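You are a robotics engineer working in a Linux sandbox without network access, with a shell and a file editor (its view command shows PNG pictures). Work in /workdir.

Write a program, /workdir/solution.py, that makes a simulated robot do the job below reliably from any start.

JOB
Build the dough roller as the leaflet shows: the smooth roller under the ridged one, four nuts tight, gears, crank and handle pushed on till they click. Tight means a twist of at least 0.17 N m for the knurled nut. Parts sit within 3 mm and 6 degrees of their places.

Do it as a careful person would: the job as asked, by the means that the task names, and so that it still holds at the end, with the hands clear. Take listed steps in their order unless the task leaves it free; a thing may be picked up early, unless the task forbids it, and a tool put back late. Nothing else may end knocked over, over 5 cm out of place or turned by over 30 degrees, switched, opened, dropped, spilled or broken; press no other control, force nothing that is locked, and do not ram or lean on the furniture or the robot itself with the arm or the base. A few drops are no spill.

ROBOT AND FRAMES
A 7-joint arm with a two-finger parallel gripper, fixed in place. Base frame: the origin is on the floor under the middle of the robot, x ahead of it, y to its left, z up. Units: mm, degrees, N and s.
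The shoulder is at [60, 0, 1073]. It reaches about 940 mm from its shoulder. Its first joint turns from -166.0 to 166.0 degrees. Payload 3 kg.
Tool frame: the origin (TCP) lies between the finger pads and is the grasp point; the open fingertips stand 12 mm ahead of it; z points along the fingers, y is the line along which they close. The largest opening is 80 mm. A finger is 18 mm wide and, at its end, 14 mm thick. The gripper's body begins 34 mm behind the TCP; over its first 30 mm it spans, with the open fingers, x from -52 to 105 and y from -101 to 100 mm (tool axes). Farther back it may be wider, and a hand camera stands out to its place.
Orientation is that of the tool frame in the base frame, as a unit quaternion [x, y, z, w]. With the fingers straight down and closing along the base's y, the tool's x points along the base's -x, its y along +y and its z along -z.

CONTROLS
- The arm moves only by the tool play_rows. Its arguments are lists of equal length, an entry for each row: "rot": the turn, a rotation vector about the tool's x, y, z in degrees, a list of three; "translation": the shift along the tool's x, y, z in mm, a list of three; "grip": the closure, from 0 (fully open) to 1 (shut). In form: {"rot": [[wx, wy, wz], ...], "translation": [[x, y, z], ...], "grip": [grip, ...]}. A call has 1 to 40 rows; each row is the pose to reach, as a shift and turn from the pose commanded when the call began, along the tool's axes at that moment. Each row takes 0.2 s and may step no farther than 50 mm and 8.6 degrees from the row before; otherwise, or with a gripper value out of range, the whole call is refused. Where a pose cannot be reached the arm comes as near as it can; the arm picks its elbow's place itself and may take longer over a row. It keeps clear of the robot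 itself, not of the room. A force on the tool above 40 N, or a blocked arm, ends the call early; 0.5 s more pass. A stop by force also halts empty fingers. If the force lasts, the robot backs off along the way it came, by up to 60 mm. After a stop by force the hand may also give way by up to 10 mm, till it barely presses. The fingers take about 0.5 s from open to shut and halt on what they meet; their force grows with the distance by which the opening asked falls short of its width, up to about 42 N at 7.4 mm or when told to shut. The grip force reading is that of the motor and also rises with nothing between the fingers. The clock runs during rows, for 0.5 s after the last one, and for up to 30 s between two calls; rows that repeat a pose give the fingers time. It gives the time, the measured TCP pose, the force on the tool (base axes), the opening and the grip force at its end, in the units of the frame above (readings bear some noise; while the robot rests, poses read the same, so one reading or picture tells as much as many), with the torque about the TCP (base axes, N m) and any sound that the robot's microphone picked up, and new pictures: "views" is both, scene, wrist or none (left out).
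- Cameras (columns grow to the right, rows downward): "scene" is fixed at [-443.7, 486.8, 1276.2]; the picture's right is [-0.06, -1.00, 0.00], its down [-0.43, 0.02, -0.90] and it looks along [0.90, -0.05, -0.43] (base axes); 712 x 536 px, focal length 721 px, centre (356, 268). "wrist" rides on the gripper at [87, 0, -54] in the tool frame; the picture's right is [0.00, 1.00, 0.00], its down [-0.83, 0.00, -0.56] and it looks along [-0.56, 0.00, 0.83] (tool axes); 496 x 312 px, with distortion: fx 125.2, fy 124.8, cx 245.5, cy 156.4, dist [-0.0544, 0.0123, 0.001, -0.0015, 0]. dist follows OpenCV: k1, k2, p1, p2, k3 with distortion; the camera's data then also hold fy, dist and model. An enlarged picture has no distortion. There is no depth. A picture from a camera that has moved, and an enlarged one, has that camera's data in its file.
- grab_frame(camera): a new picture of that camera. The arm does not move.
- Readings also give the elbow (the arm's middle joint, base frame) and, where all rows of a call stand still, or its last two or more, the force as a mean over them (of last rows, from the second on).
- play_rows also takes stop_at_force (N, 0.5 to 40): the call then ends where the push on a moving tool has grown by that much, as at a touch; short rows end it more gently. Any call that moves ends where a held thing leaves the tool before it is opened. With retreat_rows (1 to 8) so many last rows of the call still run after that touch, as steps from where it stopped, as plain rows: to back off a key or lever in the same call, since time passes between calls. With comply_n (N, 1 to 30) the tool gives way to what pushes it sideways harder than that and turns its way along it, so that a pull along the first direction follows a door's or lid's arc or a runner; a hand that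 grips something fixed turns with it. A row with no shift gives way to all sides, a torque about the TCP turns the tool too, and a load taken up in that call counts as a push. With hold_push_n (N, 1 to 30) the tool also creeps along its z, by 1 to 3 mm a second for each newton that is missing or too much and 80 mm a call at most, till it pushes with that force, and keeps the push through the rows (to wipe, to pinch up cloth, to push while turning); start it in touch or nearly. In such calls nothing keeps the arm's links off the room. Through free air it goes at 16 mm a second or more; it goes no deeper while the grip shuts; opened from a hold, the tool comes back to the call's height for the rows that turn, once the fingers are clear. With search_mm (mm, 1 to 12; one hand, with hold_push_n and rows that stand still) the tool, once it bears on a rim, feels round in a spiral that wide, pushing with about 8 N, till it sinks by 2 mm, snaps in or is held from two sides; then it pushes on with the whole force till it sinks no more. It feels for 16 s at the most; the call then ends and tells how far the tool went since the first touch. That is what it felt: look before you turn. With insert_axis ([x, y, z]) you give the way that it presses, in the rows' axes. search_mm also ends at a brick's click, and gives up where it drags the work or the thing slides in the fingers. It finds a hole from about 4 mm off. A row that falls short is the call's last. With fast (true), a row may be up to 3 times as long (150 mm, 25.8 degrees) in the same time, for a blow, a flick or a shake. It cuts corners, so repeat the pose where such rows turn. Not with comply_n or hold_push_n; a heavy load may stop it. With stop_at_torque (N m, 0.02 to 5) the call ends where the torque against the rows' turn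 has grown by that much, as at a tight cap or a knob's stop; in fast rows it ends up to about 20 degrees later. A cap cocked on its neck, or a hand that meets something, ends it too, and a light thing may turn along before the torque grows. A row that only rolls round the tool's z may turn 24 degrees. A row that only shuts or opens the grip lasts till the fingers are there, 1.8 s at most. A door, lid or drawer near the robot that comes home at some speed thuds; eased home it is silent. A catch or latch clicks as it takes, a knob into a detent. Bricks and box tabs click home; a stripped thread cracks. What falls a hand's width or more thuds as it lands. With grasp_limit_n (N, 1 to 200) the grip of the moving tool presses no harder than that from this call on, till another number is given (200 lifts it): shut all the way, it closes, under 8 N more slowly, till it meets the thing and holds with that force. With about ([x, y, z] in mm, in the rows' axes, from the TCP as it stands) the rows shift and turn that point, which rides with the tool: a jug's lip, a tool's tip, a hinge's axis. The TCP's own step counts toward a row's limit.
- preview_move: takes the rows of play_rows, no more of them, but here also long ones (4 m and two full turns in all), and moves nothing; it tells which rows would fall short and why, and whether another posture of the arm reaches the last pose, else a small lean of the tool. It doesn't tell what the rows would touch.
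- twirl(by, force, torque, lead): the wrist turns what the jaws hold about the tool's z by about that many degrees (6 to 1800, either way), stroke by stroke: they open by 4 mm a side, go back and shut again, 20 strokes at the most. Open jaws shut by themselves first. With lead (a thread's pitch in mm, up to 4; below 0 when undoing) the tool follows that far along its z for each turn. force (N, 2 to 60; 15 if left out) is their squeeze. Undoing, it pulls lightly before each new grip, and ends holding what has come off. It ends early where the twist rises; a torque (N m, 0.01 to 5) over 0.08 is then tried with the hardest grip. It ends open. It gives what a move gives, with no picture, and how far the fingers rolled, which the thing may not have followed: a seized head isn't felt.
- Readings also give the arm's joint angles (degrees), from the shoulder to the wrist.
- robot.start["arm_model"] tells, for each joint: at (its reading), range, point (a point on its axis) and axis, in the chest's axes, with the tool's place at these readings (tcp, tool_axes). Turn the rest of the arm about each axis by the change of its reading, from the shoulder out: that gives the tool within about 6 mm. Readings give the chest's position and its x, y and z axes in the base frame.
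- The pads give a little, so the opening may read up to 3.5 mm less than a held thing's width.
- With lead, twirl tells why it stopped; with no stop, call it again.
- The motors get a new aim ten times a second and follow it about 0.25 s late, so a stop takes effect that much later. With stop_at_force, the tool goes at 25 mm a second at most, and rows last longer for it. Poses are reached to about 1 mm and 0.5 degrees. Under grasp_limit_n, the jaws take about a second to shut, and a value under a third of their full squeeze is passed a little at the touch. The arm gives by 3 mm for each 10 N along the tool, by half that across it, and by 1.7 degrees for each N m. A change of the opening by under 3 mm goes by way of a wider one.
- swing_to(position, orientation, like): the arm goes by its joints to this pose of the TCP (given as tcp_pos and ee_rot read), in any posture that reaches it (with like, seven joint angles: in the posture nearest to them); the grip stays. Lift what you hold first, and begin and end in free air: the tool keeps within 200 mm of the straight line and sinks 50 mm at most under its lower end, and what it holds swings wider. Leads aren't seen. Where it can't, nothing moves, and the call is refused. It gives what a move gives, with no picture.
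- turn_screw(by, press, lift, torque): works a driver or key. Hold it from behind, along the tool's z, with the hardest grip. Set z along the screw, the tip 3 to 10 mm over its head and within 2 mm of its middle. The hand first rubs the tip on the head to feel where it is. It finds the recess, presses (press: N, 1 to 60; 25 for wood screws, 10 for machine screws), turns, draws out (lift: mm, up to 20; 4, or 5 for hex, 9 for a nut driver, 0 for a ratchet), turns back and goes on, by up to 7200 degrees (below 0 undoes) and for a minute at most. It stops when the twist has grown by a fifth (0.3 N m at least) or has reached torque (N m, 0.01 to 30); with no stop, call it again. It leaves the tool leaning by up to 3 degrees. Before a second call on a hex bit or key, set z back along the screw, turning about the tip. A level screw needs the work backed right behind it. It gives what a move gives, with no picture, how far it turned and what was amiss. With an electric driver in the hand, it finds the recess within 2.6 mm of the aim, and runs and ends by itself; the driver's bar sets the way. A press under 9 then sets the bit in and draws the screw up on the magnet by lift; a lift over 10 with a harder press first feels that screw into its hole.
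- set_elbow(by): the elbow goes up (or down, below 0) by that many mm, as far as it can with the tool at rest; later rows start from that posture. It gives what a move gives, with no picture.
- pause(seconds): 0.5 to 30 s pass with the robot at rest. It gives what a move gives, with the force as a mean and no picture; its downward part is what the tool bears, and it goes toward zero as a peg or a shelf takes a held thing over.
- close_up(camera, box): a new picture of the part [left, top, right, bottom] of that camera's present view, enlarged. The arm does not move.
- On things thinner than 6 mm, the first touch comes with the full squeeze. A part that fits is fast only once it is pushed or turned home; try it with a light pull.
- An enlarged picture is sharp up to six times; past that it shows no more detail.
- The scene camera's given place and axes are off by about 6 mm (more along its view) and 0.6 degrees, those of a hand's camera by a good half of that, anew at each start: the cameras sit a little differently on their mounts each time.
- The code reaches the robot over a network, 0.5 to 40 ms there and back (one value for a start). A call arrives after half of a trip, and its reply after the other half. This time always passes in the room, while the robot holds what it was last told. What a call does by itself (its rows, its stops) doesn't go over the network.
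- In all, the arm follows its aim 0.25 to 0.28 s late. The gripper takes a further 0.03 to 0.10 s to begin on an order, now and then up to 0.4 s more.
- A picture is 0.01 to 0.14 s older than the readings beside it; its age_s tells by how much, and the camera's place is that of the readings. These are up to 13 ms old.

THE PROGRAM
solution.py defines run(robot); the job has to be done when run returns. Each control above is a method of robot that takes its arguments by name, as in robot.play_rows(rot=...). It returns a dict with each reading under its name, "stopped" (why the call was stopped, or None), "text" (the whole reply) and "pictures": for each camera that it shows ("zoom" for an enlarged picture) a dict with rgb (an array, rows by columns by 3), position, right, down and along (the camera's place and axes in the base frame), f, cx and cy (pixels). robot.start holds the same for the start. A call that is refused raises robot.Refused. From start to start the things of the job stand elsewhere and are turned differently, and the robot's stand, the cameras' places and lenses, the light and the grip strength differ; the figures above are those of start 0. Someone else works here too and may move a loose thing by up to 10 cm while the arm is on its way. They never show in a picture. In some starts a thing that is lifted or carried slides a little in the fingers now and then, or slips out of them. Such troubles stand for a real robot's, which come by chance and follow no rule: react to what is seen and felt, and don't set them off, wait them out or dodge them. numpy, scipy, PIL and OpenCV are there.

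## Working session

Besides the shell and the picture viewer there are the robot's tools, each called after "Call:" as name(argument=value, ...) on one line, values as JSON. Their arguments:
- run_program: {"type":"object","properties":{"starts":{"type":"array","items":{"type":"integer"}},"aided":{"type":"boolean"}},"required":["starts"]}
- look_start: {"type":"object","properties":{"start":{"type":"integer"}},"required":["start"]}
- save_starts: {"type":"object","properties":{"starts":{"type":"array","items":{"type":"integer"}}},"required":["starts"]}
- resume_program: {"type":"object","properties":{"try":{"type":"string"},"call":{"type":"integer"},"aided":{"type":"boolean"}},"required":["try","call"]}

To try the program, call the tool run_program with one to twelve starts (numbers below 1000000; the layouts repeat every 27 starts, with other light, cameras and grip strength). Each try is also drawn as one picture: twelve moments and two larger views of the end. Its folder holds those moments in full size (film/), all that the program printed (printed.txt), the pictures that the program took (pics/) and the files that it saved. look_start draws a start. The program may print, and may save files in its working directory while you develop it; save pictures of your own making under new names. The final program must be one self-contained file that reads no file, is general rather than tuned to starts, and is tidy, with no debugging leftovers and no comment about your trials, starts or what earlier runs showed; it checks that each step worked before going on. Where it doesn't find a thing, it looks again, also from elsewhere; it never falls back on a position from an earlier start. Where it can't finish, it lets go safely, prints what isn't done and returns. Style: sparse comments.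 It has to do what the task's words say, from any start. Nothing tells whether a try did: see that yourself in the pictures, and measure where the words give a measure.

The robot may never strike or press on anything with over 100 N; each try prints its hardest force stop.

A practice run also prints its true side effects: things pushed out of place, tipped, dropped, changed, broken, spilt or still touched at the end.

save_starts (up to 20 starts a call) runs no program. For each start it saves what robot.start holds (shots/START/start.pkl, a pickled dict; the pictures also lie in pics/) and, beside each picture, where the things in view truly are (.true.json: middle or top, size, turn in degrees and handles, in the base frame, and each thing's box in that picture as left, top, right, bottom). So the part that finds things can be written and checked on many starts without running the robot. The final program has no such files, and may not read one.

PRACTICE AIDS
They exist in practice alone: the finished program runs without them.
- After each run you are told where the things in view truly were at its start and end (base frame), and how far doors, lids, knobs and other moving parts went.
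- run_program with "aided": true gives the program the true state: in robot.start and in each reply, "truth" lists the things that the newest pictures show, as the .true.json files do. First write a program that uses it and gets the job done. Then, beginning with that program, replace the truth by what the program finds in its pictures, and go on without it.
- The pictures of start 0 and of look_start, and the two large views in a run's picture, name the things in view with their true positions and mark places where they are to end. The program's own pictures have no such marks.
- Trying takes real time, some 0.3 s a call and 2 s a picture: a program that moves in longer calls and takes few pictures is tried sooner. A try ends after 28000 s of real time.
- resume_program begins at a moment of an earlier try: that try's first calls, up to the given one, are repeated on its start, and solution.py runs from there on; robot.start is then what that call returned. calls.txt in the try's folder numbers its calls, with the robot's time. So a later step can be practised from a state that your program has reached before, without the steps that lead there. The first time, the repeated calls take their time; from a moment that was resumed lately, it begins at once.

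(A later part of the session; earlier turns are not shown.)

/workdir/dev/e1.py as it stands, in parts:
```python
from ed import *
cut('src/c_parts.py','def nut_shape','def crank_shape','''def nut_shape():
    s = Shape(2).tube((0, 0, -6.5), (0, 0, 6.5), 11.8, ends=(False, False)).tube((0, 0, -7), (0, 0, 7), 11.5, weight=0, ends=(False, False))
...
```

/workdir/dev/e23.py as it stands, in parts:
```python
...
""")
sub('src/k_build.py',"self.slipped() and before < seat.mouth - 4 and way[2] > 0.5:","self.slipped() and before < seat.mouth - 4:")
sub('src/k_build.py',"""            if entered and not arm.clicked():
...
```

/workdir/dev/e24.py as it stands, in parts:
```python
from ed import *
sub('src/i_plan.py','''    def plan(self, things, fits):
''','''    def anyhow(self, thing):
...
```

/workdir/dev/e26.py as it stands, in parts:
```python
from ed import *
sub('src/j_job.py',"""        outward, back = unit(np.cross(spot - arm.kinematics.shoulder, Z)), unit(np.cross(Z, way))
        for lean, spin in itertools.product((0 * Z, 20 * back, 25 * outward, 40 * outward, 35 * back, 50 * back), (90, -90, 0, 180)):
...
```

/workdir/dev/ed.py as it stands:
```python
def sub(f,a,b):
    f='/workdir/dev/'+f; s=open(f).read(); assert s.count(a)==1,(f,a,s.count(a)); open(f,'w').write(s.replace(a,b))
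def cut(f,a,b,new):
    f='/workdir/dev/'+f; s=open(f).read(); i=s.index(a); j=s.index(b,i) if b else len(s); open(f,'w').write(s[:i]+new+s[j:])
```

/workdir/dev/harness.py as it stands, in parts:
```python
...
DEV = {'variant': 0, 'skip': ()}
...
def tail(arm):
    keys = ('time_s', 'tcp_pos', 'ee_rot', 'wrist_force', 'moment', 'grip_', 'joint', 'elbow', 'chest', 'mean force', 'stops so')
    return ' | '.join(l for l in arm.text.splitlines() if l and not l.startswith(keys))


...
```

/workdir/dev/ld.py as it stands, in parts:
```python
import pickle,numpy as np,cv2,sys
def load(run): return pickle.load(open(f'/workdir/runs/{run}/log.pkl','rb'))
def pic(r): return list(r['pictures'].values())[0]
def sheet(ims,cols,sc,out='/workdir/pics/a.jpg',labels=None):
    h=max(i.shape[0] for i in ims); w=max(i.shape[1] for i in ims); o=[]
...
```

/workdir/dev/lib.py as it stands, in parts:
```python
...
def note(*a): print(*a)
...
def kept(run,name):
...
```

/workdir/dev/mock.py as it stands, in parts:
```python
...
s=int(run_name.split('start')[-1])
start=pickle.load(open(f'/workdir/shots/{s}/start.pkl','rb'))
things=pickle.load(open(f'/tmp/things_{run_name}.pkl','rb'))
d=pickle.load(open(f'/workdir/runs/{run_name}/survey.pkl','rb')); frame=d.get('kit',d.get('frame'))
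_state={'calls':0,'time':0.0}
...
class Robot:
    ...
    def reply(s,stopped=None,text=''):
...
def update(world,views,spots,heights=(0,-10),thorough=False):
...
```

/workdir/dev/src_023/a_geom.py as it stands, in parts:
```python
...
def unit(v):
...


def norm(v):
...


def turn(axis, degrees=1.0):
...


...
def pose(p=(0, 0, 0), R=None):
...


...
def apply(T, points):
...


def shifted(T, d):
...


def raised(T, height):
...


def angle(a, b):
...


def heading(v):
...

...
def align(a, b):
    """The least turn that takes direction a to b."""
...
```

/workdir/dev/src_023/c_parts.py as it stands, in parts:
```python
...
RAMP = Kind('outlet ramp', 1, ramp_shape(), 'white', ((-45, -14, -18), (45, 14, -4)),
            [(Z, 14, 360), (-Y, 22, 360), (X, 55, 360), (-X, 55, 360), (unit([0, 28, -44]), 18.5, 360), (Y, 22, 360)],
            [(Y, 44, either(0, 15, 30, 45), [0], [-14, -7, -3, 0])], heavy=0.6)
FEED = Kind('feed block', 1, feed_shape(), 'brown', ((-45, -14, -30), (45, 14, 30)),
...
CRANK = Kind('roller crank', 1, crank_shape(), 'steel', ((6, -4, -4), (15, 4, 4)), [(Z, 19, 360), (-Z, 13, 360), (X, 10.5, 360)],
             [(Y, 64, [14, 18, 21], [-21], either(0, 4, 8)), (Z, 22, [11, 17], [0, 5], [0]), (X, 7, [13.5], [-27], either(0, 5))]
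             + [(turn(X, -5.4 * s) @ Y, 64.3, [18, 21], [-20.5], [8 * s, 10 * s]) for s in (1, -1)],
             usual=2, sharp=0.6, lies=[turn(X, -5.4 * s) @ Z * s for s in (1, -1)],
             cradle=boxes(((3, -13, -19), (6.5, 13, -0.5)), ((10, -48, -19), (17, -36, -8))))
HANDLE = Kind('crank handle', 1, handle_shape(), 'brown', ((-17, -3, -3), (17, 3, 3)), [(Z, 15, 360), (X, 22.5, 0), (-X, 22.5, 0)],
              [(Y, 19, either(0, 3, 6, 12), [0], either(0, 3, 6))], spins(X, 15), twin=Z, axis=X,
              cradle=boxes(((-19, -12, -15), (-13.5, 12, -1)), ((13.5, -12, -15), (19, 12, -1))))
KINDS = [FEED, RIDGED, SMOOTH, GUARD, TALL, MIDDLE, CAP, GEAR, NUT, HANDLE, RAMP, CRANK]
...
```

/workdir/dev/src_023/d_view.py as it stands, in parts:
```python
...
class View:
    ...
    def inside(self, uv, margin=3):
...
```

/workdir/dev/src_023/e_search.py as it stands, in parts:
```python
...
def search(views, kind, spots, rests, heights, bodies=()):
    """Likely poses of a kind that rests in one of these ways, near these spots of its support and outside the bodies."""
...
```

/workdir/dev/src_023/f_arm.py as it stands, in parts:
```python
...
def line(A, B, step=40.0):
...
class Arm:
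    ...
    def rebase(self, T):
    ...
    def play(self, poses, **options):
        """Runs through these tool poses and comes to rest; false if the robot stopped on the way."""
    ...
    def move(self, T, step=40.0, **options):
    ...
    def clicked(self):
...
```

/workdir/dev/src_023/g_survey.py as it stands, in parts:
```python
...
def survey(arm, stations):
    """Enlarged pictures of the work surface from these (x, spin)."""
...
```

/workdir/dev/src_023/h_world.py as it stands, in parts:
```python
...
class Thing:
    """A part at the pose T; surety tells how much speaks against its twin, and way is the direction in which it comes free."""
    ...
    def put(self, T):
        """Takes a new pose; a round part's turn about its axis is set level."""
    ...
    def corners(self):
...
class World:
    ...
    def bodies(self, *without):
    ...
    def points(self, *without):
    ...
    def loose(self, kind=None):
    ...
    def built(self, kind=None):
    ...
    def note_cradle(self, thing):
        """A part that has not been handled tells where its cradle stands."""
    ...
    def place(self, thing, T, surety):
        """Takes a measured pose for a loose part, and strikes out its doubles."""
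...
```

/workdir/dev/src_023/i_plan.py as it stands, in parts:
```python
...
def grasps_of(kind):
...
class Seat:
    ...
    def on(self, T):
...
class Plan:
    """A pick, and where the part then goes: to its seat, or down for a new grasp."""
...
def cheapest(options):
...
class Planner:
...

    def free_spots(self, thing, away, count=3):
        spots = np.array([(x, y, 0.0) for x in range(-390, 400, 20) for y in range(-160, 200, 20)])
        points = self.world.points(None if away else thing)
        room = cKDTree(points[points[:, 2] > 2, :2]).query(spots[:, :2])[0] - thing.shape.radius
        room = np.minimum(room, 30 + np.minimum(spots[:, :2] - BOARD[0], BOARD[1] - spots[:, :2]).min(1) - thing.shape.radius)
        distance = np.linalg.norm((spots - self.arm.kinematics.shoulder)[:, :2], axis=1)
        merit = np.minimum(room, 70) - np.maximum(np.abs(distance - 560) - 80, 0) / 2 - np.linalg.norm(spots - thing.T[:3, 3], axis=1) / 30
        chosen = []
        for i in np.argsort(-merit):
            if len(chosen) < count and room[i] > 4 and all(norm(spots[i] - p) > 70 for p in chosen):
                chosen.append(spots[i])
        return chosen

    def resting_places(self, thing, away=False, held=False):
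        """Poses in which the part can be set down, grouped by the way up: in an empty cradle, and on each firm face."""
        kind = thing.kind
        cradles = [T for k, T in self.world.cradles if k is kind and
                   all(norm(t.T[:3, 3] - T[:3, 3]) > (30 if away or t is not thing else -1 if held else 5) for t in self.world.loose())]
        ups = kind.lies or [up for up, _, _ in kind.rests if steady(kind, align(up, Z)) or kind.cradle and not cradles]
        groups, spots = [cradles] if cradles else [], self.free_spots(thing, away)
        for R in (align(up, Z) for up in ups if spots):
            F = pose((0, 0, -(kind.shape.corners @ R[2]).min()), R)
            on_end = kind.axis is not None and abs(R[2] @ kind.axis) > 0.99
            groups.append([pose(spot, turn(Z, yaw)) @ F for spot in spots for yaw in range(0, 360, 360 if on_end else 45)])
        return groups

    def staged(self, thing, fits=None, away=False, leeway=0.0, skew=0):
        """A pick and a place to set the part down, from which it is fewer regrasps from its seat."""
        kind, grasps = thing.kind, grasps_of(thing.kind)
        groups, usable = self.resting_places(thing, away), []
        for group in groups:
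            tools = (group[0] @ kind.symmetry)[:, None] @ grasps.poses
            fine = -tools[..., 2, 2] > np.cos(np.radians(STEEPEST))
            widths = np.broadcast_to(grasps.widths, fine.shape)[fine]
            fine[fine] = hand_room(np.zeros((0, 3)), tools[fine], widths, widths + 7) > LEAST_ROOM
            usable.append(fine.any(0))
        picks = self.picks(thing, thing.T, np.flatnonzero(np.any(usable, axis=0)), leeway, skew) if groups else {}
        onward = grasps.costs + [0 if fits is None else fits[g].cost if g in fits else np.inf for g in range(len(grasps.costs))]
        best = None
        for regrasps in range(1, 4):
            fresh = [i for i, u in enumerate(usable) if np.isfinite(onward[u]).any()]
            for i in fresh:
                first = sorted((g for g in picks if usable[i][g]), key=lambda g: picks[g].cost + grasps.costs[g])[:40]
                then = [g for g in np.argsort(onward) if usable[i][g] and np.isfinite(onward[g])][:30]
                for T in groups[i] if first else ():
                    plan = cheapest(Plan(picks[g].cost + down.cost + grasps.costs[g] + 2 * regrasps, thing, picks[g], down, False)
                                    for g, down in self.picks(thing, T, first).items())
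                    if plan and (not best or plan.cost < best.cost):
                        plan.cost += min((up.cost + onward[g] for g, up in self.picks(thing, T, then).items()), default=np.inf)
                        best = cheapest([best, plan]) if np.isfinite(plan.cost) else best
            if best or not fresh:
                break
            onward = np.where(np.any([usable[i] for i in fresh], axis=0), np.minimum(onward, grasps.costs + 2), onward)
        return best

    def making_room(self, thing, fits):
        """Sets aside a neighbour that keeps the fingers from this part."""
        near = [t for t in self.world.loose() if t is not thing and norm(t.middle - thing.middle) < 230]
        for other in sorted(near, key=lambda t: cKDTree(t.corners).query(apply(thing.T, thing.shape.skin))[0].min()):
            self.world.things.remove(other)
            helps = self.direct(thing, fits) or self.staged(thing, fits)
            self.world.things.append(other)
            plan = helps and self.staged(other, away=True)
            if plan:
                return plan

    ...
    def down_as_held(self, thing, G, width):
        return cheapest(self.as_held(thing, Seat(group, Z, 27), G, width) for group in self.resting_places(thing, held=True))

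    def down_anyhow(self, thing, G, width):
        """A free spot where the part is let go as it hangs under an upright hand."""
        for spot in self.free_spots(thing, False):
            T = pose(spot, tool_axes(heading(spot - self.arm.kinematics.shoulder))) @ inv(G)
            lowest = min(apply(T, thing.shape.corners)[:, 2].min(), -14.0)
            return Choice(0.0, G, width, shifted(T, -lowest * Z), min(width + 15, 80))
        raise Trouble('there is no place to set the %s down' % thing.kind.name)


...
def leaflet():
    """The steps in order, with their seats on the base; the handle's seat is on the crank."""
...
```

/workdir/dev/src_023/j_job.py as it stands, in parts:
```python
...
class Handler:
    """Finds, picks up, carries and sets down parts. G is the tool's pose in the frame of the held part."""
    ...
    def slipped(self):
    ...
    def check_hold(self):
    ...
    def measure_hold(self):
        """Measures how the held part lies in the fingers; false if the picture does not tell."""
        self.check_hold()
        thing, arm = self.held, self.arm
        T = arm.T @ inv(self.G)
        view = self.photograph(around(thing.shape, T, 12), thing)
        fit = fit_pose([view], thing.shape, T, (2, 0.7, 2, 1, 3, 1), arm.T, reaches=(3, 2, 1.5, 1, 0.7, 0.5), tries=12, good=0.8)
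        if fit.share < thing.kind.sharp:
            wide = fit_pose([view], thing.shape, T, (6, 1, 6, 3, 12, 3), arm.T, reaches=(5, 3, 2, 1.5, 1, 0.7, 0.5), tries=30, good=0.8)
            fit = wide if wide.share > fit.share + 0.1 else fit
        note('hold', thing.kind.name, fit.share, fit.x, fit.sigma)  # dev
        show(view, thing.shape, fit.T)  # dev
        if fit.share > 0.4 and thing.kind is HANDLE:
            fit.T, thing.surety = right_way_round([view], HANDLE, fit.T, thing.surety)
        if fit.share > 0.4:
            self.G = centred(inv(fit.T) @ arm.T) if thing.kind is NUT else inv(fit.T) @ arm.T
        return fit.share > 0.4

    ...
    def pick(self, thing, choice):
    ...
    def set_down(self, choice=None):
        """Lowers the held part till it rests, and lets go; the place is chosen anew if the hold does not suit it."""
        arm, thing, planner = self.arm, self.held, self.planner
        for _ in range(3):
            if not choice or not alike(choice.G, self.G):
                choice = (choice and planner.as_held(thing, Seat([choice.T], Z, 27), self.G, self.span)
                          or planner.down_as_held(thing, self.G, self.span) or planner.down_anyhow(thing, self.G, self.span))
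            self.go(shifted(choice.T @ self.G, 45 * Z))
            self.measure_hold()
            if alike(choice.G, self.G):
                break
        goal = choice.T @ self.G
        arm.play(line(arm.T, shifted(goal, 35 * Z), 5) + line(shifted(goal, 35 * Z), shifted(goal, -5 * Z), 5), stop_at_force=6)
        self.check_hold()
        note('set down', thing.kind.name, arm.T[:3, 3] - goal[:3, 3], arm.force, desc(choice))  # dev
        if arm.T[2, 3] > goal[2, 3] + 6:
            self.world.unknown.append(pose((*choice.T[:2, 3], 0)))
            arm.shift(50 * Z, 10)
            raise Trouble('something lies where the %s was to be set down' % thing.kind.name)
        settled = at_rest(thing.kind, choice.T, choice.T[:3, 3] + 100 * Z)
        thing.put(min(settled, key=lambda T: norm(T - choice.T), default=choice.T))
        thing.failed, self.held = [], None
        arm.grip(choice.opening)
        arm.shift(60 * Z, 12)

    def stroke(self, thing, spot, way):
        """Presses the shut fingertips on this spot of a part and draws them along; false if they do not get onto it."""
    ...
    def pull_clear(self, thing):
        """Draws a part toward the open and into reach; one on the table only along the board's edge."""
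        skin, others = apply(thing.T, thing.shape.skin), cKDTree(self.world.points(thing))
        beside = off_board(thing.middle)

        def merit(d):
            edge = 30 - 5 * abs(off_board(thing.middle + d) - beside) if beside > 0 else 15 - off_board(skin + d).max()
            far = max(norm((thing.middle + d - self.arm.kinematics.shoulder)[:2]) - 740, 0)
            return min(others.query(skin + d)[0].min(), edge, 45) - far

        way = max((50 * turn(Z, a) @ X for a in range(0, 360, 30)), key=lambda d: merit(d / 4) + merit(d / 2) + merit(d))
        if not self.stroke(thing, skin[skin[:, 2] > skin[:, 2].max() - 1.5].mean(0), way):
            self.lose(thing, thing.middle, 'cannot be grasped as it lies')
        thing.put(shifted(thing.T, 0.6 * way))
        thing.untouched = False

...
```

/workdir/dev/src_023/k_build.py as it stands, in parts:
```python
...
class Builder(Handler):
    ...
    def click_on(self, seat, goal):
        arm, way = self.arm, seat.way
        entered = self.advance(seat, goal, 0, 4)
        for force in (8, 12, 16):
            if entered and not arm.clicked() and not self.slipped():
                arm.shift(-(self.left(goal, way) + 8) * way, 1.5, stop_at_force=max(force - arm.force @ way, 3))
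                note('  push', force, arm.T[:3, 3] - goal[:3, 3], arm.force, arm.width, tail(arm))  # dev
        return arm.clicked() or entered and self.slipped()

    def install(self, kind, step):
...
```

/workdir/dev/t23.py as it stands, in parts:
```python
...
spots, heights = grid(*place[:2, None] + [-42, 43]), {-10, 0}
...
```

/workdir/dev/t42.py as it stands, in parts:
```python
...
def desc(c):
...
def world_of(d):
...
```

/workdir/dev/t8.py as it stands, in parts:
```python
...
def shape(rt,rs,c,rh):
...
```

View /workdir/pics/a.jpg

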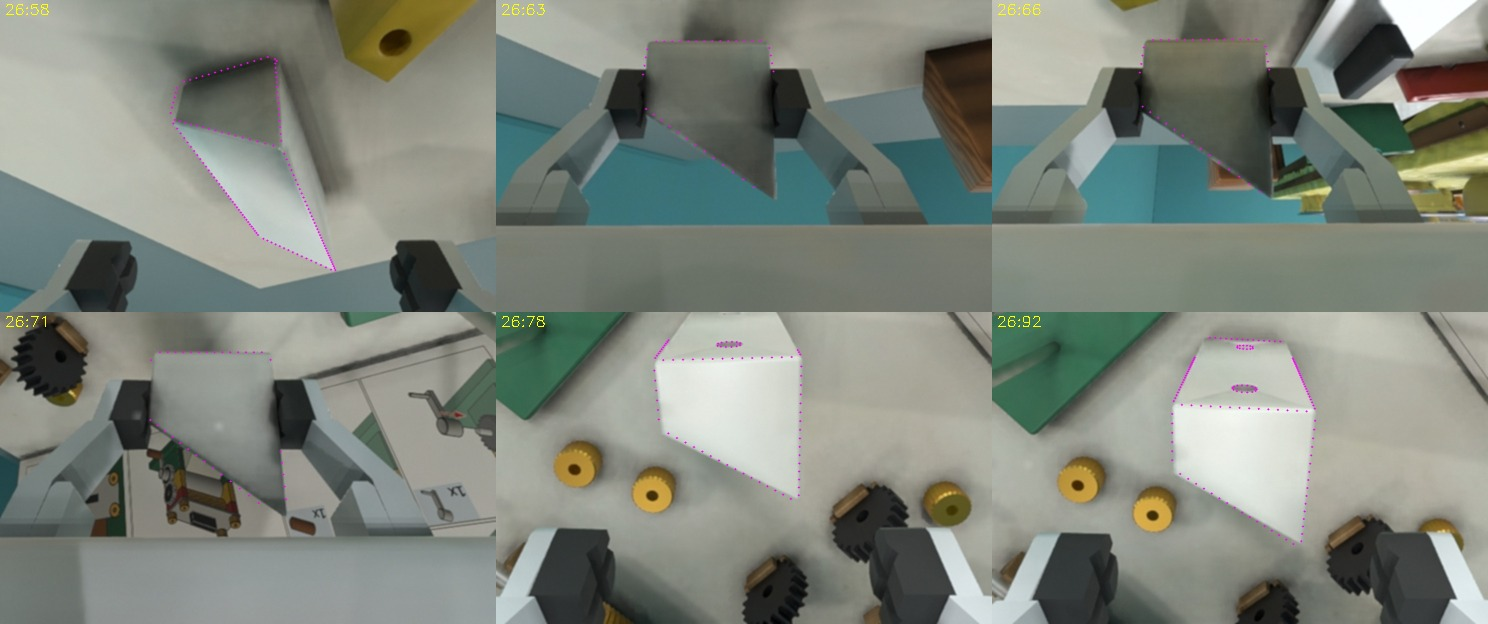

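```bash
cd /workdir/dev; cat > t44.py <<'E'
from t42 import *
import lib
d=kept('023_start26','exam90'); w=world_of(d)
class R: start=pickle.load(open('/workdir/shots/2/start.pkl','rb'))
h=Handler(R); h.arm.rebase(kept('023_start26','survey')['frame']); h.world=h.planner.world=w; P=h.planner
print(h.arm.kinematics.shoulder)
T=pickle.load(open('/workdir/runs/023_start26/v0105.pkl','rb'))['T']; print(T)
th=Thing(RAMP,T); w.things.append(th)
fits=P.fits(th,leaflet()[0][1].on(w.base)); gr=grasps_of(RAMP)
print(len(gr.poses),len(fits),sorted({round(angle(f.tool[:3,2],-Z)) for f in fits.values()}))
picks=P.picks(th,th.T,range(len(gr.poses)))
for g,p in list(picks.items())[::3]: print(g,gr.poses[g][:3,3],gr.poses[g][:3,2],gr.poses[g][:3,0],desc(p))
print(P.free_spots(th,False))
groups=P.resting_places(th)
for G in groups:
    ok=[(T[:2,3],round(heading(T[:3,1])),len(P.picks(th,T,list(picks))),len(P.picks(th,T,list(fits)))) for T in G]
    print(G[0][2,:3],[o[1:] for o in ok])
E
python t44.py; grep "examined\|placed roller" ../runs/023_start29/log.txt | head -4; grep "found roller crank" ../runs/023_start29/log.txt | tail -1
```

```text
[-141.85 -669.4   320.1 ]
[[  0.     0.72   0.69 171.68]
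 [ -0.     0.69  -0.72  20.55]
 [ -1.     0.     0.    54.92]
 [  0.     0.     0.     1.  ]]
348 12 [0]
317 [-30.   0.   0.] [1. 0. 0.] [-0.  0.  1.] c0.0 tilt0 lean(+0.0 -0.0) spin134 z85 op59 sh0 |
316 [-30.   0.  -3.] [1. 0. 0.] [-0.  0.  1.] c0.1 tilt0 lean(+0.0 -0.0) spin134 z85 op59 sh0 |
323 [-45.   0.  -7.] [ 0.97  0.   -0.26] [ 0.26 -0.    0.97] c0.2 tilt15 lean(-0.2 +0.2) spin134 z100 op59 sh0 |
331 [-45.   0.  -7.] [ 0.87  0.   -0.5 ] [ 0.5  -0.    0.87] c0.5 tilt30 lean(-0.3 +0.4) spin134 z100 op59 sh0 |
319 [-45.   0.  -7.] [ 0.97  0.   -0.26] [-0.26  0.   -0.97] c0.5 tilt15 lean(-0.2 +0.2) spin-46 z100 op59 sh0 |
328 [-45.   0.  -3.] [ 0.87  0.   -0.5 ] [-0.5   0.   -0.87] c0.8 tilt30 lean(-0.3 +0.4) spin-46 z100 op59 sh0 |
326 [-45.   0. -14.] [ 0.87  0.   -0.5 ] [-0.5   0.   -0.87] c1.0 tilt30 lean(-0.3 +0.4) spin-46 z100 op59 sh0 |
337 [-45.   0.  -7.] [ 0.71  0.   -0.71] [ 0.71 -0.    0.71] c1.1 tilt45 lean(-0.5 +0.5) spin134 z100 op59 sh0 |
318 [-45.   0. -14.] [ 0.97  0.   -0.26] [-0.26  0.   -0.97] c1.3 tilt15 lean(-0.2 +0.2) spin-46 z100 op59 sh0 |
336 [-45.   0.   0.] [ 0.71  0.   -0.71] [-0.71  0.   -0.71] c1.4 tilt45 lean(-0.5 +0.5) spin-46 z100 op59 sh0 |
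315 [-30.   0.  -7.] [1. 0. 0.] [-0.  0.  1.] c1.8 tilt0 lean(+0.0 -0.0) spin134 z85 op59 sh0 |
341 [-45.   0.   0.] [ 0.5   0.   -0.87] [-0.87  0.   -0.5 ] c2.2 tilt60 lean(-0.6 +0.6) spin-46 z100 op59 sh0 |
307 [-30.   0.  -7.] [1. 0. 0.] [ 0.  0. -1.] c3.1 tilt0 lean(+0.0 -0.0) spin-46 z85 op59 sh0 |
[array([170.,  20.,   0.]), array([-310.,  180.,    0.]), array([-270.,   80.,    0.])]
[0. 0. 1.] [(90, 0, 6), (135, 0, 12), (180, 0, 0), (-135, 0, 8), (-90, 0, 6), (-45, 0, 12), (0, 0, 0), (45, 0, 8), (90, 0, 0), (135, 0, 0), (180, 4, 0), (-135, 0, 0), (-90, 0, 0), (-45, 0, 0), (0, 0, 0), (45, 0, 0), (90, 0, 6), (135, 0, 12), (180, 0, 4), (-135, 0, 4), (-90, 0, 6), (-45, 0, 12), (0, 0, 4), (45, 0, 4)]
[ 0. -1.  0.] [(90, 0, 0), (135, 0, 0), (180, 0, 0), (-135, 0, 0), (-90, 0, 0), (-45, 0, 0), (0, 0, 0), (45, 0, 0), (90, 0, 0), (135, 0, 0), (180, 0, 0), (-135, 0, 0), (-90, 0, 0), (-45, 0, 0), (0, 0, 0), (45, 0, 0), (90, 0, 0), (135, 0, 0), (180, 0, 0), (-135, 0, 0), (-90, 0, 0), (-45, 0, 0), (0, 0, 0), (45, 0, 0)]
[1. 0. 0.] [(90, 0, 0), (135, 0, 0), (180, 0, 0), (-135, 0, 0), (-90, 0, 0), (-45, 0, 0), (0, 0, 0), (45, 0, 0), (90, 0, 0), (135, 0, 0), (180, 0, 0), (-135, 0, 0), (-90, 0, 0), (-45, 0, 0), (0, 0, 0), (45, 0, 0), (90, 0, 0), (135, 0, 0), (180, 0, 0), (-135, 0, 0), (-90, 0, 0), (-45, 0, 0), (0, 0, 0), (45, 0, 0)]
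[-1.  0.  0.] [(90, 18, 0), (135, 16, 0), (180, 0, 0), (-135, 14, 0), (-90, 14, 0), (-45, 28, 0), (0, 0, 0), (45, 38, 0), (90, 0, 0), (135, 0, 0), (180, 0, 0), (-135, 0, 0), (-90, 0, 0), (-45, 8, 0), (0, 18, 0), (45, 9, 0), (90, 36, 0), (135, 20, 0), (180, 14, 0), (-135, 9, 0), (-90, 31, 0), (-45, 36, 0), (0, 34, 0), (45, 19, 0)]
[ 0.    0.54 -0.84] [(-90, 0, 0), (-45, 0, 0), (0, 0, 0), (45, 0, 0), (90, 0, 0), (135, 0, 0), (180, 0, 0), (-135, 0, 0), (-90, 0, 0), (-45, 0, 0), (0, 0, 0), (45, 0, 0), (90, 0, 0), (135, 0, 0), (180, 0, 0), (-135, 0, 0), (-90, 0, 0), (-45, 0, 0), (0, 0, 0), (45, 0, 0), (90, 0, 0), (135, 0, 0), (180, 0, 0), (-135, 0, 0)]
[698 1661 1567] examined gear (0.59 0.78) [ 1.17 -0.46  1.2 ] [-0.93 -0.03 -0.38]
[742 1746 1634] placed roller crank 0.26 175 0.03 [20.5  -0.42 -0.36] [0.46 0.05 0.75] [121.5   -0.42  70.64]
[754 1764 1655] examined roller crank (0.76 0.76) [ 0.6  -0.08 -0.15] [0.   0.09 1.  ]
[766 1798 1685] examined roller crank (0.75 0.75) [ 0.77  0.44 -0.19] [-0.    0.09  1.  ]
[826 1964 1832]   found roller crank 1.24 0.76 [114.57  14.15  10.77] [-0.    0.09  1.  ]
```

```bash
cd /workdir/dev; cat > e27.py <<'E'
from ed import *
sub('src/i_plan.py',"def free_spots(self, thing, away, count=3):","def free_spots(self, thing, away, count):")
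sub('src/i_plan.py',"def resting_places(self, thing, away=False, held=False):","def resting_places(self, thing, count, away=False, held=False):")
sub('src/i_plan.py',"self.free_spots(thing, away)\n","self.free_spots(thing, away, count)\n")
sub('src/i_plan.py',"self.free_spots(thing, False):","self.free_spots(thing, False, 1):")
sub('src/i_plan.py',"self.resting_places(thing, held=True)","self.resting_places(thing, 7, held=True)")
sub('src/i_plan.py',"self.resting_places(thing, away), []","self.resting_places(thing, 3, away), []")
cut('src/i_plan.py',"        best = None\n        for regrasps","    def making_room",'''
        def best_of(places):
            best = None
            for i in fresh:
                first = sorted((g for g in picks if usable[i][g]), key=lambda g: picks[g].cost + grasps.costs[g])[:40]
                then = [g for g in np.argsort(onward) if usable[i][g] and np.isfinite(onward[g])][:30]
                for T in places[i] if first else ():
                    plan = cheapest(Plan(picks[g].cost + down.cost + grasps.costs[g] + 2 * regrasps, thing, picks[g], down, False)
                                    for g, down in self.picks(thing, T, first).items())
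                    if plan and (not best or plan.cost < best.cost):
                        plan.cost += min((up.cost + onward[g] for g, up in self.picks(thing, T, then).items()
                                          if g not in picks or regrasps == 1), default=np.inf)
                        best = cheapest([best, plan]) if np.isfinite(plan.cost) else best
            return best

        for regrasps in range(1, 4):
            fresh = [i for i, u in enumerate(usable) if np.isfinite(onward[u]).any()]
            plan = best_of(groups) or best_of(self.resting_places(thing, 12, away))
            if plan or not fresh:
                return plan
            onward = np.where(np.any([usable[i] for i in fresh], axis=0), np.minimum(onward, grasps.costs + 2), onward)

''')
sub('src/i_plan.py',"""                then = [g for g in np.argsort(onward) if usable[i][g] and np.isfinite(onward[g])][:30]
""","""                then = [g for g in np.argsort(onward) if usable[i][g] and np.isfinite(onward[g]) and (regrasps == 1 or g not in picks)][:30]
""")
sub('src/i_plan.py',"""self.picks(thing, T, then).items()
                                          if g not in picks or regrasps == 1), default""","""self.picks(thing, T, then).items()), default""")
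sub('src/c_parts.py',"[-14, -7, -3, 0])], heavy=0.6)","[-14, -7, -3, 0])], heavy=0.6, sharp=0.64)")
cut('src/j_job.py',"        arm.play(line(arm.T, shifted(goal, 35 * Z), 5) + line(shifted(goal, 35","        self.check_hold()\n        note('set down'","""        arm.play(line(arm.T, shifted(goal, 35 * Z), 5) + line(shifted(goal, 35 * Z), shifted(goal, -5 * Z), 5), stop_at_force=6)
        for _ in range(2):
            if arm.T[2, 3] > goal[2, 3] + 6 and not self.slipped():
                note('  early', arm.T[:3, 3] - goal[:3, 3], arm.force)  # dev
                arm.move(raised(goal, arm.T[2, 3] + 3))
                arm.move(shifted(goal, -5 * Z), 3, stop_at_force=6)
""")
sub('src/j_job.py',"""        if not self.stroke(thing, skin[skin[:, 2] > skin[:, 2].max() - 1.5].mean(0), way):
""","""        front = skin[skin @ unit(way) > (skin @ unit(way)).max() - 14]
        if not any(self.stroke(thing, part[part[:, 2] > part[:, 2].max() - 1.5].mean(0), way) for part in (skin, front)):
""")
E
python e27.py; cat > t44.py <<'E'
from t42 import *
import lib,time
d=kept('023_start26','exam90'); w=world_of(d)
class R: start=pickle.load(open('/workdir/shots/2/start.pkl','rb'))
h=Handler(R); h.arm.rebase(kept('023_start26','survey')['frame']); h.world=h.planner.world=w; P=h.planner
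T=pickle.load(open('/workdir/runs/023_start26/v0105.pkl','rb'))['T']
th=Thing(RAMP,T); w.things.append(th)
fits=P.fits(th,leaflet()[0][1].on(w.base))
for i in range(5):
    t=time.time(); p=P.plan([th],fits); print(time.time()-t,p and (p.final,p.pick.width,desc(p.pick),desc(p.place),p.place.T[:3,3],p.place.T[2,:3]))
    if not p or p.final: break
    th.put(p.place.T)
E
python t44.py; python t43.py 2>&1 | grep -v "on it\|stroked" | cut -c1-110 | grep -c cannot
```

```text
2.3726956844329834 (False, np.float64(44.0), 'c2.2 tilt60 lean(-0.6 +0.6) spin-46 z100 op59 sh0 |', 'c2.2 tilt30 lean(+0.0 +0.5) spin90 z25 op59 sh0 |', array([-310.,  180.,   25.]), array([0., 0., 1.]))
0.5424413681030273 (False, np.float64(44.0), 'c1.6 tilt15 lean(+0.0 +0.3) spin90 z22 op59 sh0 |', 'c1.6 tilt15 lean(-0.3 +0.0) spin180 z22 op59 sh0 |', array([-270.,   80.,   25.]), array([0., 0., 1.]))
0.02433037757873535 (True, np.float64(44.0), 'c0.2 tilt0 lean(+0.0 +0.0) spin180 z22 op59 sh0 |', 'c0.7 tilt0 lean(+0.0 +0.0) spin-0 z38 op50 sh0 |', array([  0. , -47.7,  41. ]), array([0., 0., 1.]))
1
```

```bash
cd /workdir/dev; cat > t45.py <<'E'
import glob,re
for f in sorted(glob.glob('/workdir/runs/0[12][0368]_*/texts.txt')):
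    B=open(f).read().split('\n#')
    for i,b in enumerate(B):
        w=re.search(r'grip_width: ([\d.]+)',b)
        if 'heard: snap' in b and w and 60<float(w.group(1))<66:
            g=lambda k:(re.search(k+r': (.*)',b) or [0,''])[1]
            print(f.split('/')[-2],g('wrist_force'),g('moment'),g('grip_force'),'POP' if 'pop' in B[i+1] else '')
E
python t45.py; cat > t46.py <<'E'
import sys,time
from t42 import *
import lib
lib.note=lambda *a:None
rng=np.random.default_rng(int(sys.argv[1]))
for run_name in sys.argv[2:]:
    s=int(run_name.split('start')[-1])
    class R: start=pickle.load(open(f'/workdir/shots/{s}/start.pkl','rb'))
    things=pickle.load(open(f'/tmp/things_{run_name}.pkl','rb'))
    d=pickle.load(open(f'/workdir/runs/{run_name}/survey.pkl','rb')); frame=d.get('kit',d.get('frame'))
    h=Handler(R); h.arm.rebase(frame); w=h.world; P=h.planner
    for n,T in things:
        k=[k for k in KINDS if k.name==n][0]; w.things.append(Thing(k,T)); w.things[-1].untouched=True; w.note_cradle(w.things[-1])
    for kind,step in leaflet():
        seat=step.on(w.built(CRANK)[0].T if kind is HANDLE else w.base)
        th=w.loose(kind)[0]; fits=P.fits(th,seat)
        ups=kind.lies or [u for u,_,_ in kind.rests]
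        for rep in range(2):
            tree=cKDTree(w.points(th))
            while True:
                up=ups[rng.integers(len(ups))]; Rm=turn(Z,rng.uniform(0,360))@align(up,Z)
                T=pose((rng.uniform(-400,400),rng.uniform(-170,170),-(kind.shape.corners@Rm[2]).min()),Rm)
                if tree.query(apply(T,kind.shape.skin))[0].min()>6 and inside(w.bodies(th),apply(T,kind.paint),3.)==0 and not (kind is RAMP and abs(up[1])>.1): break
            th.put(T); chain=[]; t=time.time(); th.examined=True
            for i in range(6):
                p=P.plan([th],fits); chain.append('N' if not p else 'F' if p.final else 'o' if p.thing is not th else 's' if p.place else 'A')
                if not p or p.final or not p.place: break
                p.thing.put(p.place.T)
            if chain[-1]!='F' or len(chain)>3 or time.time()-t>40: print(run_name,kind.name,np.round(up,1),T[:2,3],''.join(chain),'%.0fs'%(time.time()-t),flush=True)
        th.put(seat.poses[6 if kind is CRANK else 0]); th.built=True
    print(run_name,'done',flush=True)
E
(timeout 560 python t46.py 1 014_start0 014_start1 014_start3 016_start4 > /tmp/a1.txt 2>&1 &); timeout 560 python t46.py 2 014_start5 014_start7 016_start11 016_start12 > /tmp/a2.txt 2>&1; sleep 5; cat /tmp/a1.txt /tmp/a2.txt
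```

```text
016_start13 [0.5, -2.1, -1.2] [-0.1, -0.09, 0.17] 33.2 
016_start15 [1.3, -0.8, 0.5] [-0.03, -0.01, 0.03] 39.1 
016_start16 [0.3, -2.0, -1.1] [0.02, -0.01, -0.13] 35.0 
018_start10 [0.2, 0.4, -3.5] [-0.04, 0.08, -0.1] 37.8 
018_start12 [0.7, -0.4, 0.0] [0.04, 0.08, -0.1] 38.7 
018_start15 [1.7, -1.1, -0.7] [0.02, 0.04, -0.13] 39.0 
018_start18 [5.1, -2.1, -1.2] [0.01, 0.09, -0.2] 35.6 
018_start4 [0.5, -1.3, -0.8] [-0.01, 0.0, 0.0] 35.5 
020_start10 [-1.1, -3.1, 0.9] [0.0, -0.01, 0.03] 36.4 
020_start11 [1.6, -5.0, -2.3] [-0.05, 0.04, 0.08] 37.7 
020_start17 [-0.6, -2.0, -1.2] [0.05, 0.02, -0.13] 33.6 
020_start18 [-0.1, -0.4, 0.1] [-0.04, -0.11, 0.04] 34.9 
020_start29 [-0.8, -5.5, 0.1] [-0.03, 0.01, 0.35] 41.8 POP
020_start36 [-1.2, -2.8, -0.3] [0.01, -0.02, 0.0] 33.0 
020_start41 [0.9, -4.0, -1.3] [-0.11, -0.01, -0.14] 26.1 
020_start7 [2.0, -4.5, -1.8] [-0.05, -0.05, -0.05] 44.6 
023_start1 [1.3, 0.1, -1.6] [0.04, 0.09, -0.06] 21.4 
023_start20 [0.7, -0.7, -3.9] [-0.09, -0.04, 0.04] 25.3 
023_start21 [0.9, -1.2, -3.7] [0.0, 0.03, -0.07] 35.1 
023_start22 [-3.3, -3.4, -1.0] [-0.08, -0.02, 0.04] 25.9 
023_start23 [1.6, -0.1, 0.7] [0.03, -0.03, -0.1] 31.2 
023_start24 [-0.4, -2.3, -0.5] [-0.07, -0.06, 0.23] 24.6 
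023_start25 [1.6, -0.8, 0.1] [-0.03, -0.06, -0.03] 36.2 
023_start33 [0.9, 0.4, -4.1] [-0.13, 0.05, -0.05] 20.1 
014_start0 feed block [0. 1. 0.] [-242.96  168.69] N 1s
014_start0 cap block [-0. -0. -1.] [136.25  65.57] N 4s
014_start0 crank handle [-1. -0. -0.] [-119.18  161.21] sA 59s
014_start0 done
014_start1 outlet ramp [-1. -0. -0.] [393.35  76.98] ssssss 8s
014_start1 outlet ramp [1. 0. 0.] [-398.35 -114.82] ssssss 10s
014_start1 feed block [-0. -0. -1.] [196.88 -47.92] ssssF 9s
014_start1 gear [1. 0. 0.] [-34.57 165.61] N 12s
014_start1 roller crank [-0.   0.1 -1. ] [362.91  56.95] N 0s
014_start1 done
014_start3 roller crank [-0.   0.1 -1. ] [-78.96 110.06] N 0s
014_start3 crank handle [-1. -0. -0.] [-103.47 -124.88] ssA 70s
014_start5 knurled nut [ 0.  -0.9 -0.4] [378.4   59.61] N 3s
014_start5 knurled nut [ 0.  -0.6  0.8] [160.29  85.39] N 5s
014_start5 roller crank [0.  0.1 1. ] [115.59  31.42] N 1s
014_start5 crank handle [-1. -0. -0.] [-209.11  134.42] sA 54s
014_start5 done
014_start7 ridged roller [0. 0. 1.] [ 188.1  -154.13] N 0s
014_start7 knurled nut [ 0. -0. -1.] [87.52 94.07] N 2s
014_start7 knurled nut [ 0.  -0.6  0.8] [-37.84 153.41] N 2s
014_start7 roller crank [-0.   0.1 -1. ] [364.92  92.05] N 1s
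014_start7 done
016_start11 knurled nut [ 0.  -0.6  0.8] [-51.09  93.48] N 1s
016_start11 knurled nut [ 0.  -0.9 -0.4] [396.96 -20.18] ossF 9s
016_start11 knurled nut [0. 0. 1.] [109.77 103.81] N 4s
016_start11 gear [0. 0. 1.] [ 17.03 103.55] N 8s
016_start11 roller crank [-0.   0.1 -1. ] [163.8  -88.76] N 1s
016_start11 done
016_start12 feed block [0. 1. 0.] [-127.25  154.76] sssF 4s
016_start12 ridged roller [0. 0. 1.] [-108.56  155.9 ] N 0s
016_start12 guard plate [0. 0. 1.] [-333.6   156.95] N 1s
016_start12 knurled nut [ 0.  -0.6  0.8] [ 117.95 -150.54] N 1s
016_start12 crank handle [0. 0. 1.] [391.17  44.32] N 1s
016_start12 crank handle [-1. -0. -0.] [195.94  85.97] sA 68s
016_start12 done
```

```bash
cd /workdir/dev; cat > t47.py <<'E'
import sys,time
from t42 import *
import lib
lib.note=lambda *a:None
run_name='014_start1'; s=1
class R: start=pickle.load(open(f'/workdir/shots/{s}/start.pkl','rb'))
things=pickle.load(open(f'/tmp/things_{run_name}.pkl','rb'))
d=pickle.load(open(f'/workdir/runs/{run_name}/survey.pkl','rb')); frame=d.get('kit',d.get('frame'))
h=Handler(R); h.arm.rebase(frame); w=h.world; P=h.planner; print(h.arm.kinematics.shoulder)
for n,T in things:
    k=[k for k in KINDS if k.name==n][0]; w.things.append(Thing(k,T)); w.things[-1].untouched=True; w.note_cradle(w.things[-1])
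for (kind,step),up,xy in ((leaflet()[0],-X,(393,77)),(leaflet()[0],X,(-398,-114)),(leaflet()[1],-Z,(197,-48))):
  th=w.loose(kind)[0]; fits=P.fits(th,step.on(w.base)); T0=th.T
  for yaw in (0,100):
    Rm=turn(Z,yaw)@align(up,Z); th.put(pose((*xy,-(kind.shape.corners@Rm[2]).min()),Rm))
    print(len(fits),np.array(P.free_spots(th,False,12))[:,:2].tolist())
    for i in range(5):
        p=P.plan([th],fits); print('  ',p and (p.final,p.thing.kind.name,desc(p.pick),desc(p.place),p.place.T[:3,3],p.place.T[2,:3]))
        if not p or p.final: break
        p.thing.put(p.place.T)
  th.put(T0)
E
python t47.py | cut -c1-230
```

```text
[-108.03 -669.42  323.62]
12 [[-190.0, 100.0], [-90.0, 180.0], [-350.0, 180.0]]
   (False, 'outlet ramp', 'c1.3 tilt45 lean(+0.7 +0.2) spin18 z100 op80 sh0 |', 'c1.5 tilt45 lean(-0.7 +0.0) spin180 z100 op59 sh0 |', array([-190.,  100.,   55.]), array([-1.,  0.,  0.]))
   (False, 'outlet ramp', 'c0.1 tilt0 lean(-0.0 +0.0) spin-0 z85 op59 sh0 |', 'c0.1 tilt0 lean(-0.0 -0.0) spin90 z85 op59 sh0 |', array([-190.,  100.,   55.]), array([-1.,  0.,  0.]))
   (False, 'outlet ramp', 'c0.1 tilt0 lean(-0.0 -0.0) spin90 z100 op59 sh0 |', 'c0.0 tilt0 lean(-0.0 -0.0) spin45 z100 op59 sh0 |', array([-190.,  100.,   55.]), array([-1.,  0.,  0.]))
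   (False, 'outlet ramp', 'c0.0 tilt0 lean(-0.0 -0.0) spin45 z100 op59 sh0 |', 'c0.1 tilt0 lean(-0.0 -0.0) spin90 z100 op59 sh0 |', array([-190.,  100.,   55.]), array([-1.,  0.,  0.]))
   (False, 'outlet ramp', 'c0.1 tilt0 lean(-0.0 -0.0) spin90 z100 op59 sh0 |', 'c0.0 tilt0 lean(-0.0 -0.0) spin45 z100 op59 sh0 |', array([-190.,  100.,   55.]), array([-1.,  0.,  0.]))
12 [[-190.0, 100.0], [-90.0, 180.0], [-350.0, 180.0]]
   (False, 'outlet ramp', 'c2.4 tilt60 lean(-0.2 +0.9) spin-80 z100 op59 sh0 |', 'c2.3 tilt60 lean(+0.6 +0.6) spin-135 z100 op59 sh0 |', array([-190.,  100.,   55.]), array([-1.,  0.,  0.]))
   (False, 'outlet ramp', 'c0.0 tilt0 lean(+0.0 +0.0) spin45 z85 op59 sh0 |', 'c0.1 tilt0 lean(+0.0 +0.0) spin0 z85 op59 sh0 |', array([-190.,  100.,   55.]), array([-1.,  0.,  0.]))
   (False, 'outlet ramp', 'c0.4 tilt0 lean(+0.0 +0.0) spin-180 z100 op59 sh0 |', 'c0.0 tilt0 lean(-0.0 -0.0) spin45 z100 op59 sh0 |', array([-190.,  100.,   55.]), array([-1.,  0.,  0.]))
   (False, 'outlet ramp', 'c0.0 tilt0 lean(-0.0 -0.0) spin45 z100 op59 sh0 |', 'c0.1 tilt0 lean(-0.0 -0.0) spin90 z100 op59 sh0 |', array([-190.,  100.,   55.]), array([-1.,  0.,  0.]))
   (False, 'outlet ramp', 'c0.1 tilt0 lean(-0.0 -0.0) spin90 z100 op59 sh0 |', 'c0.0 tilt0 lean(-0.0 -0.0) spin45 z100 op59 sh0 |', array([-190.,  100.,   55.]), array([-1.,  0.,  0.]))
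12 [[-190.0, 100.0], [-90.0, 180.0], [-350.0, 180.0]]
   (False, 'outlet ramp', 'c0.4 tilt0 lean(+0.0 +0.0) spin-180 z85 op59 sh0 |', 'c0.1 tilt0 lean(+0.0 +0.0) spin-0 z85 op59 sh0 |', array([-190.,  100.,   55.]), array([1., 0., 0.]))
   (False, 'outlet ramp', 'c0.4 tilt0 lean(+0.0 +0.0) spin180 z85 op59 sh0 |', 'c0.0 tilt0 lean(-0.0 +0.0) spin45 z85 op59 sh0 |', array([-190.,  100.,   55.]), array([1., 0., 0.]))
   (False, 'outlet ramp', 'c0.0 tilt0 lean(-0.0 +0.0) spin45 z85 op59 sh0 |', 'c0.1 tilt0 lean(+0.0 +0.0) spin90 z85 op59 sh0 |', array([-190.,  100.,   55.]), array([1., 0., 0.]))
   (False, 'outlet ramp', 'c0.1 tilt0 lean(+0.0 +0.0) spin90 z100 op59 sh0 |', 'c0.0 tilt0 lean(-0.0 +0.0) spin45 z100 op59 sh0 |', array([-190.,  100.,   55.]), array([1., 0., 0.]))
   (False, 'outlet ramp', 'c0.0 tilt0 lean(-0.0 +0.0) spin45 z85 op59 sh0 |', 'c0.1 tilt0 lean(+0.0 +0.0) spin90 z85 op59 sh0 |', array([-190.,  100.,   55.]), array([1., 0., 0.]))
12 [[-190.0, 100.0], [-90.0, 180.0], [-350.0, 180.0]]
   (False, 'outlet ramp', 'c0.1 tilt0 lean(-0.0 +0.0) spin100 z100 op59 sh0 |', 'c0.1 tilt0 lean(+0.0 +0.0) spin90 z100 op59 sh0 |', array([-190.,  100.,   55.]), array([1., 0., 0.]))
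   (False, 'outlet ramp', 'c0.1 tilt0 lean(+0.0 +0.0) spin90 z100 op59 sh0 |', 'c0.0 tilt0 lean(-0.0 +0.0) spin45 z100 op59 sh0 |', array([-190.,  100.,   55.]), array([1., 0., 0.]))
   (False, 'outlet ramp', 'c0.0 tilt0 lean(-0.0 +0.0) spin45 z85 op59 sh0 |', 'c0.1 tilt0 lean(+0.0 +0.0) spin90 z85 op59 sh0 |', array([-190.,  100.,   55.]), array([1., 0., 0.]))
   (False, 'outlet ramp', 'c0.1 tilt0 lean(+0.0 +0.0) spin90 z100 op59 sh0 |', 'c0.0 tilt0 lean(-0.0 +0.0) spin45 z100 op59 sh0 |', array([-190.,  100.,   55.]), array([1., 0., 0.]))
   (False, 'outlet ramp', 'c0.0 tilt0 lean(-0.0 +0.0) spin45 z85 op59 sh0 |', 'c0.1 tilt0 lean(+0.0 +0.0) spin90 z85 op59 sh0 |', array([-190.,  100.,   55.]), array([1., 0., 0.]))
18 [[-190.0, 100.0], [-330.0, 100.0], [-90.0, 180.0], [-370.0, 160.0]]
   (False, 'feed block', 'c0.1 tilt0 lean(+0.0 +0.0) spin-0 z54 op59 sh0 |', 'c0.0 tilt0 lean(+0.0 +0.0) spin45 z54 op59 sh0 |', array([-190.,  100.,   38.]), array([ 0.,  0., -1.]))
   (False, 'feed block', 'c3.2 tilt60 lean(+0.6 +0.6) spin-135 z66 op59 sh0 |', 'c1.7 tilt30 lean(-0.5 +0.0) spin180 z85 op59 sh0 |', array([-190.,  100.,   55.]), array([1., 0., 0.]))
   (False, 'feed block', 'c2.1 tilt30 lean(+0.5 +0.0) spin0 z85 op59 sh0 |', 'c3.2 tilt60 lean(+0.6 +0.6) spin-135 z66 op59 sh0 |', array([-330.,  100.,   38.]), array([0., 0., 1.]))
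   (True, 'feed block', 'c0.3 tilt0 lean(+0.0 +0.0) spin45 z54 op59 sh0 |', 'c0.5 tilt0 lean(+0.0 +0.0) spin-0 z70 op50 sh0 |', array([ 0. , 48.7, 54. ]), array([0., 0., 1.]))
18 [[-190.0, 100.0], [-330.0, 100.0], [-90.0, 180.0], [-370.0, 160.0]]
   (False, 'feed block', 'c3.2 tilt60 lean(-0.2 +0.9) spin-80 z66 op59 sh0 |', 'c1.7 tilt30 lean(-0.5 +0.0) spin180 z85 op59 sh0 |', array([-190.,  100.,   55.]), array([1., 0., 0.]))
   (False, 'feed block', 'c2.1 tilt30 lean(+0.5 +0.0) spin0 z85 op59 sh0 |', 'c3.2 tilt60 lean(+0.6 +0.6) spin-135 z66 op59 sh0 |', array([-330.,  100.,   38.]), array([0., 0., 1.]))
   (True, 'feed block', 'c0.3 tilt0 lean(+0.0 +0.0) spin45 z54 op59 sh0 |', 'c0.5 tilt0 lean(+0.0 +0.0) spin-0 z70 op50 sh0 |', array([ 0. , 48.7, 54. ]), array([0., 0., 1.]))
```

```bash
cd /workdir/dev; cat > e28.py <<'E'
from ed import *
sub('src/c_parts.py',"heavy=0.6, sharp=0.64)","heavy=0.6, sharp=0.64, lies=[Z])")
sub('src/i_plan.py',"all(norm(spots[i] - p) > 70 for p in chosen)","all(norm(spots[i] - p) > 79 - 3 * count for p in chosen)")
sub('src/k_build.py',"""        return arm.clicked() or entered and self.slipped()
""","""        if arm.clicked():
            # Strain left in the arm could pull the part off as the fingers open.
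            note('  strained', arm.T[:3, 3] - goal[:3, 3], arm.force, arm.reply['moment'])  # dev
            arm.play([arm.T] * 4, comply_n=1)
            note('  eased', arm.T[:3, 3] - goal[:3, 3], arm.force, arm.reply['moment'], tail(arm))  # dev
        return arm.clicked() or entered and self.slipped()
""")
E
python e28.py; cat > x_run.py <<'E'
CONFIG = {}


def configure(start):
    DEV.update(CONFIG.get(start, {}))
E
(for r in 014_start1 014_start5 016_start4 016_start12; do echo $r; done) | xargs -P 2 -I{} sh -c 'python mock.py {} 2>&1 | grep "TROUBLE\|COLLIDE\|built\|Error\|SLOW" | cut -c1-150'; python build.py x_run.py; cp -r src src_024
```

```text
014_start1 calls 549 time 917 real 66 built 19
014_start5 calls 547 time 900 real 67 built 19
016_start4 calls 531 time 852 real 48 built 19
016_start12 calls 558 time 900 real 48 built 19
2591 lines
```

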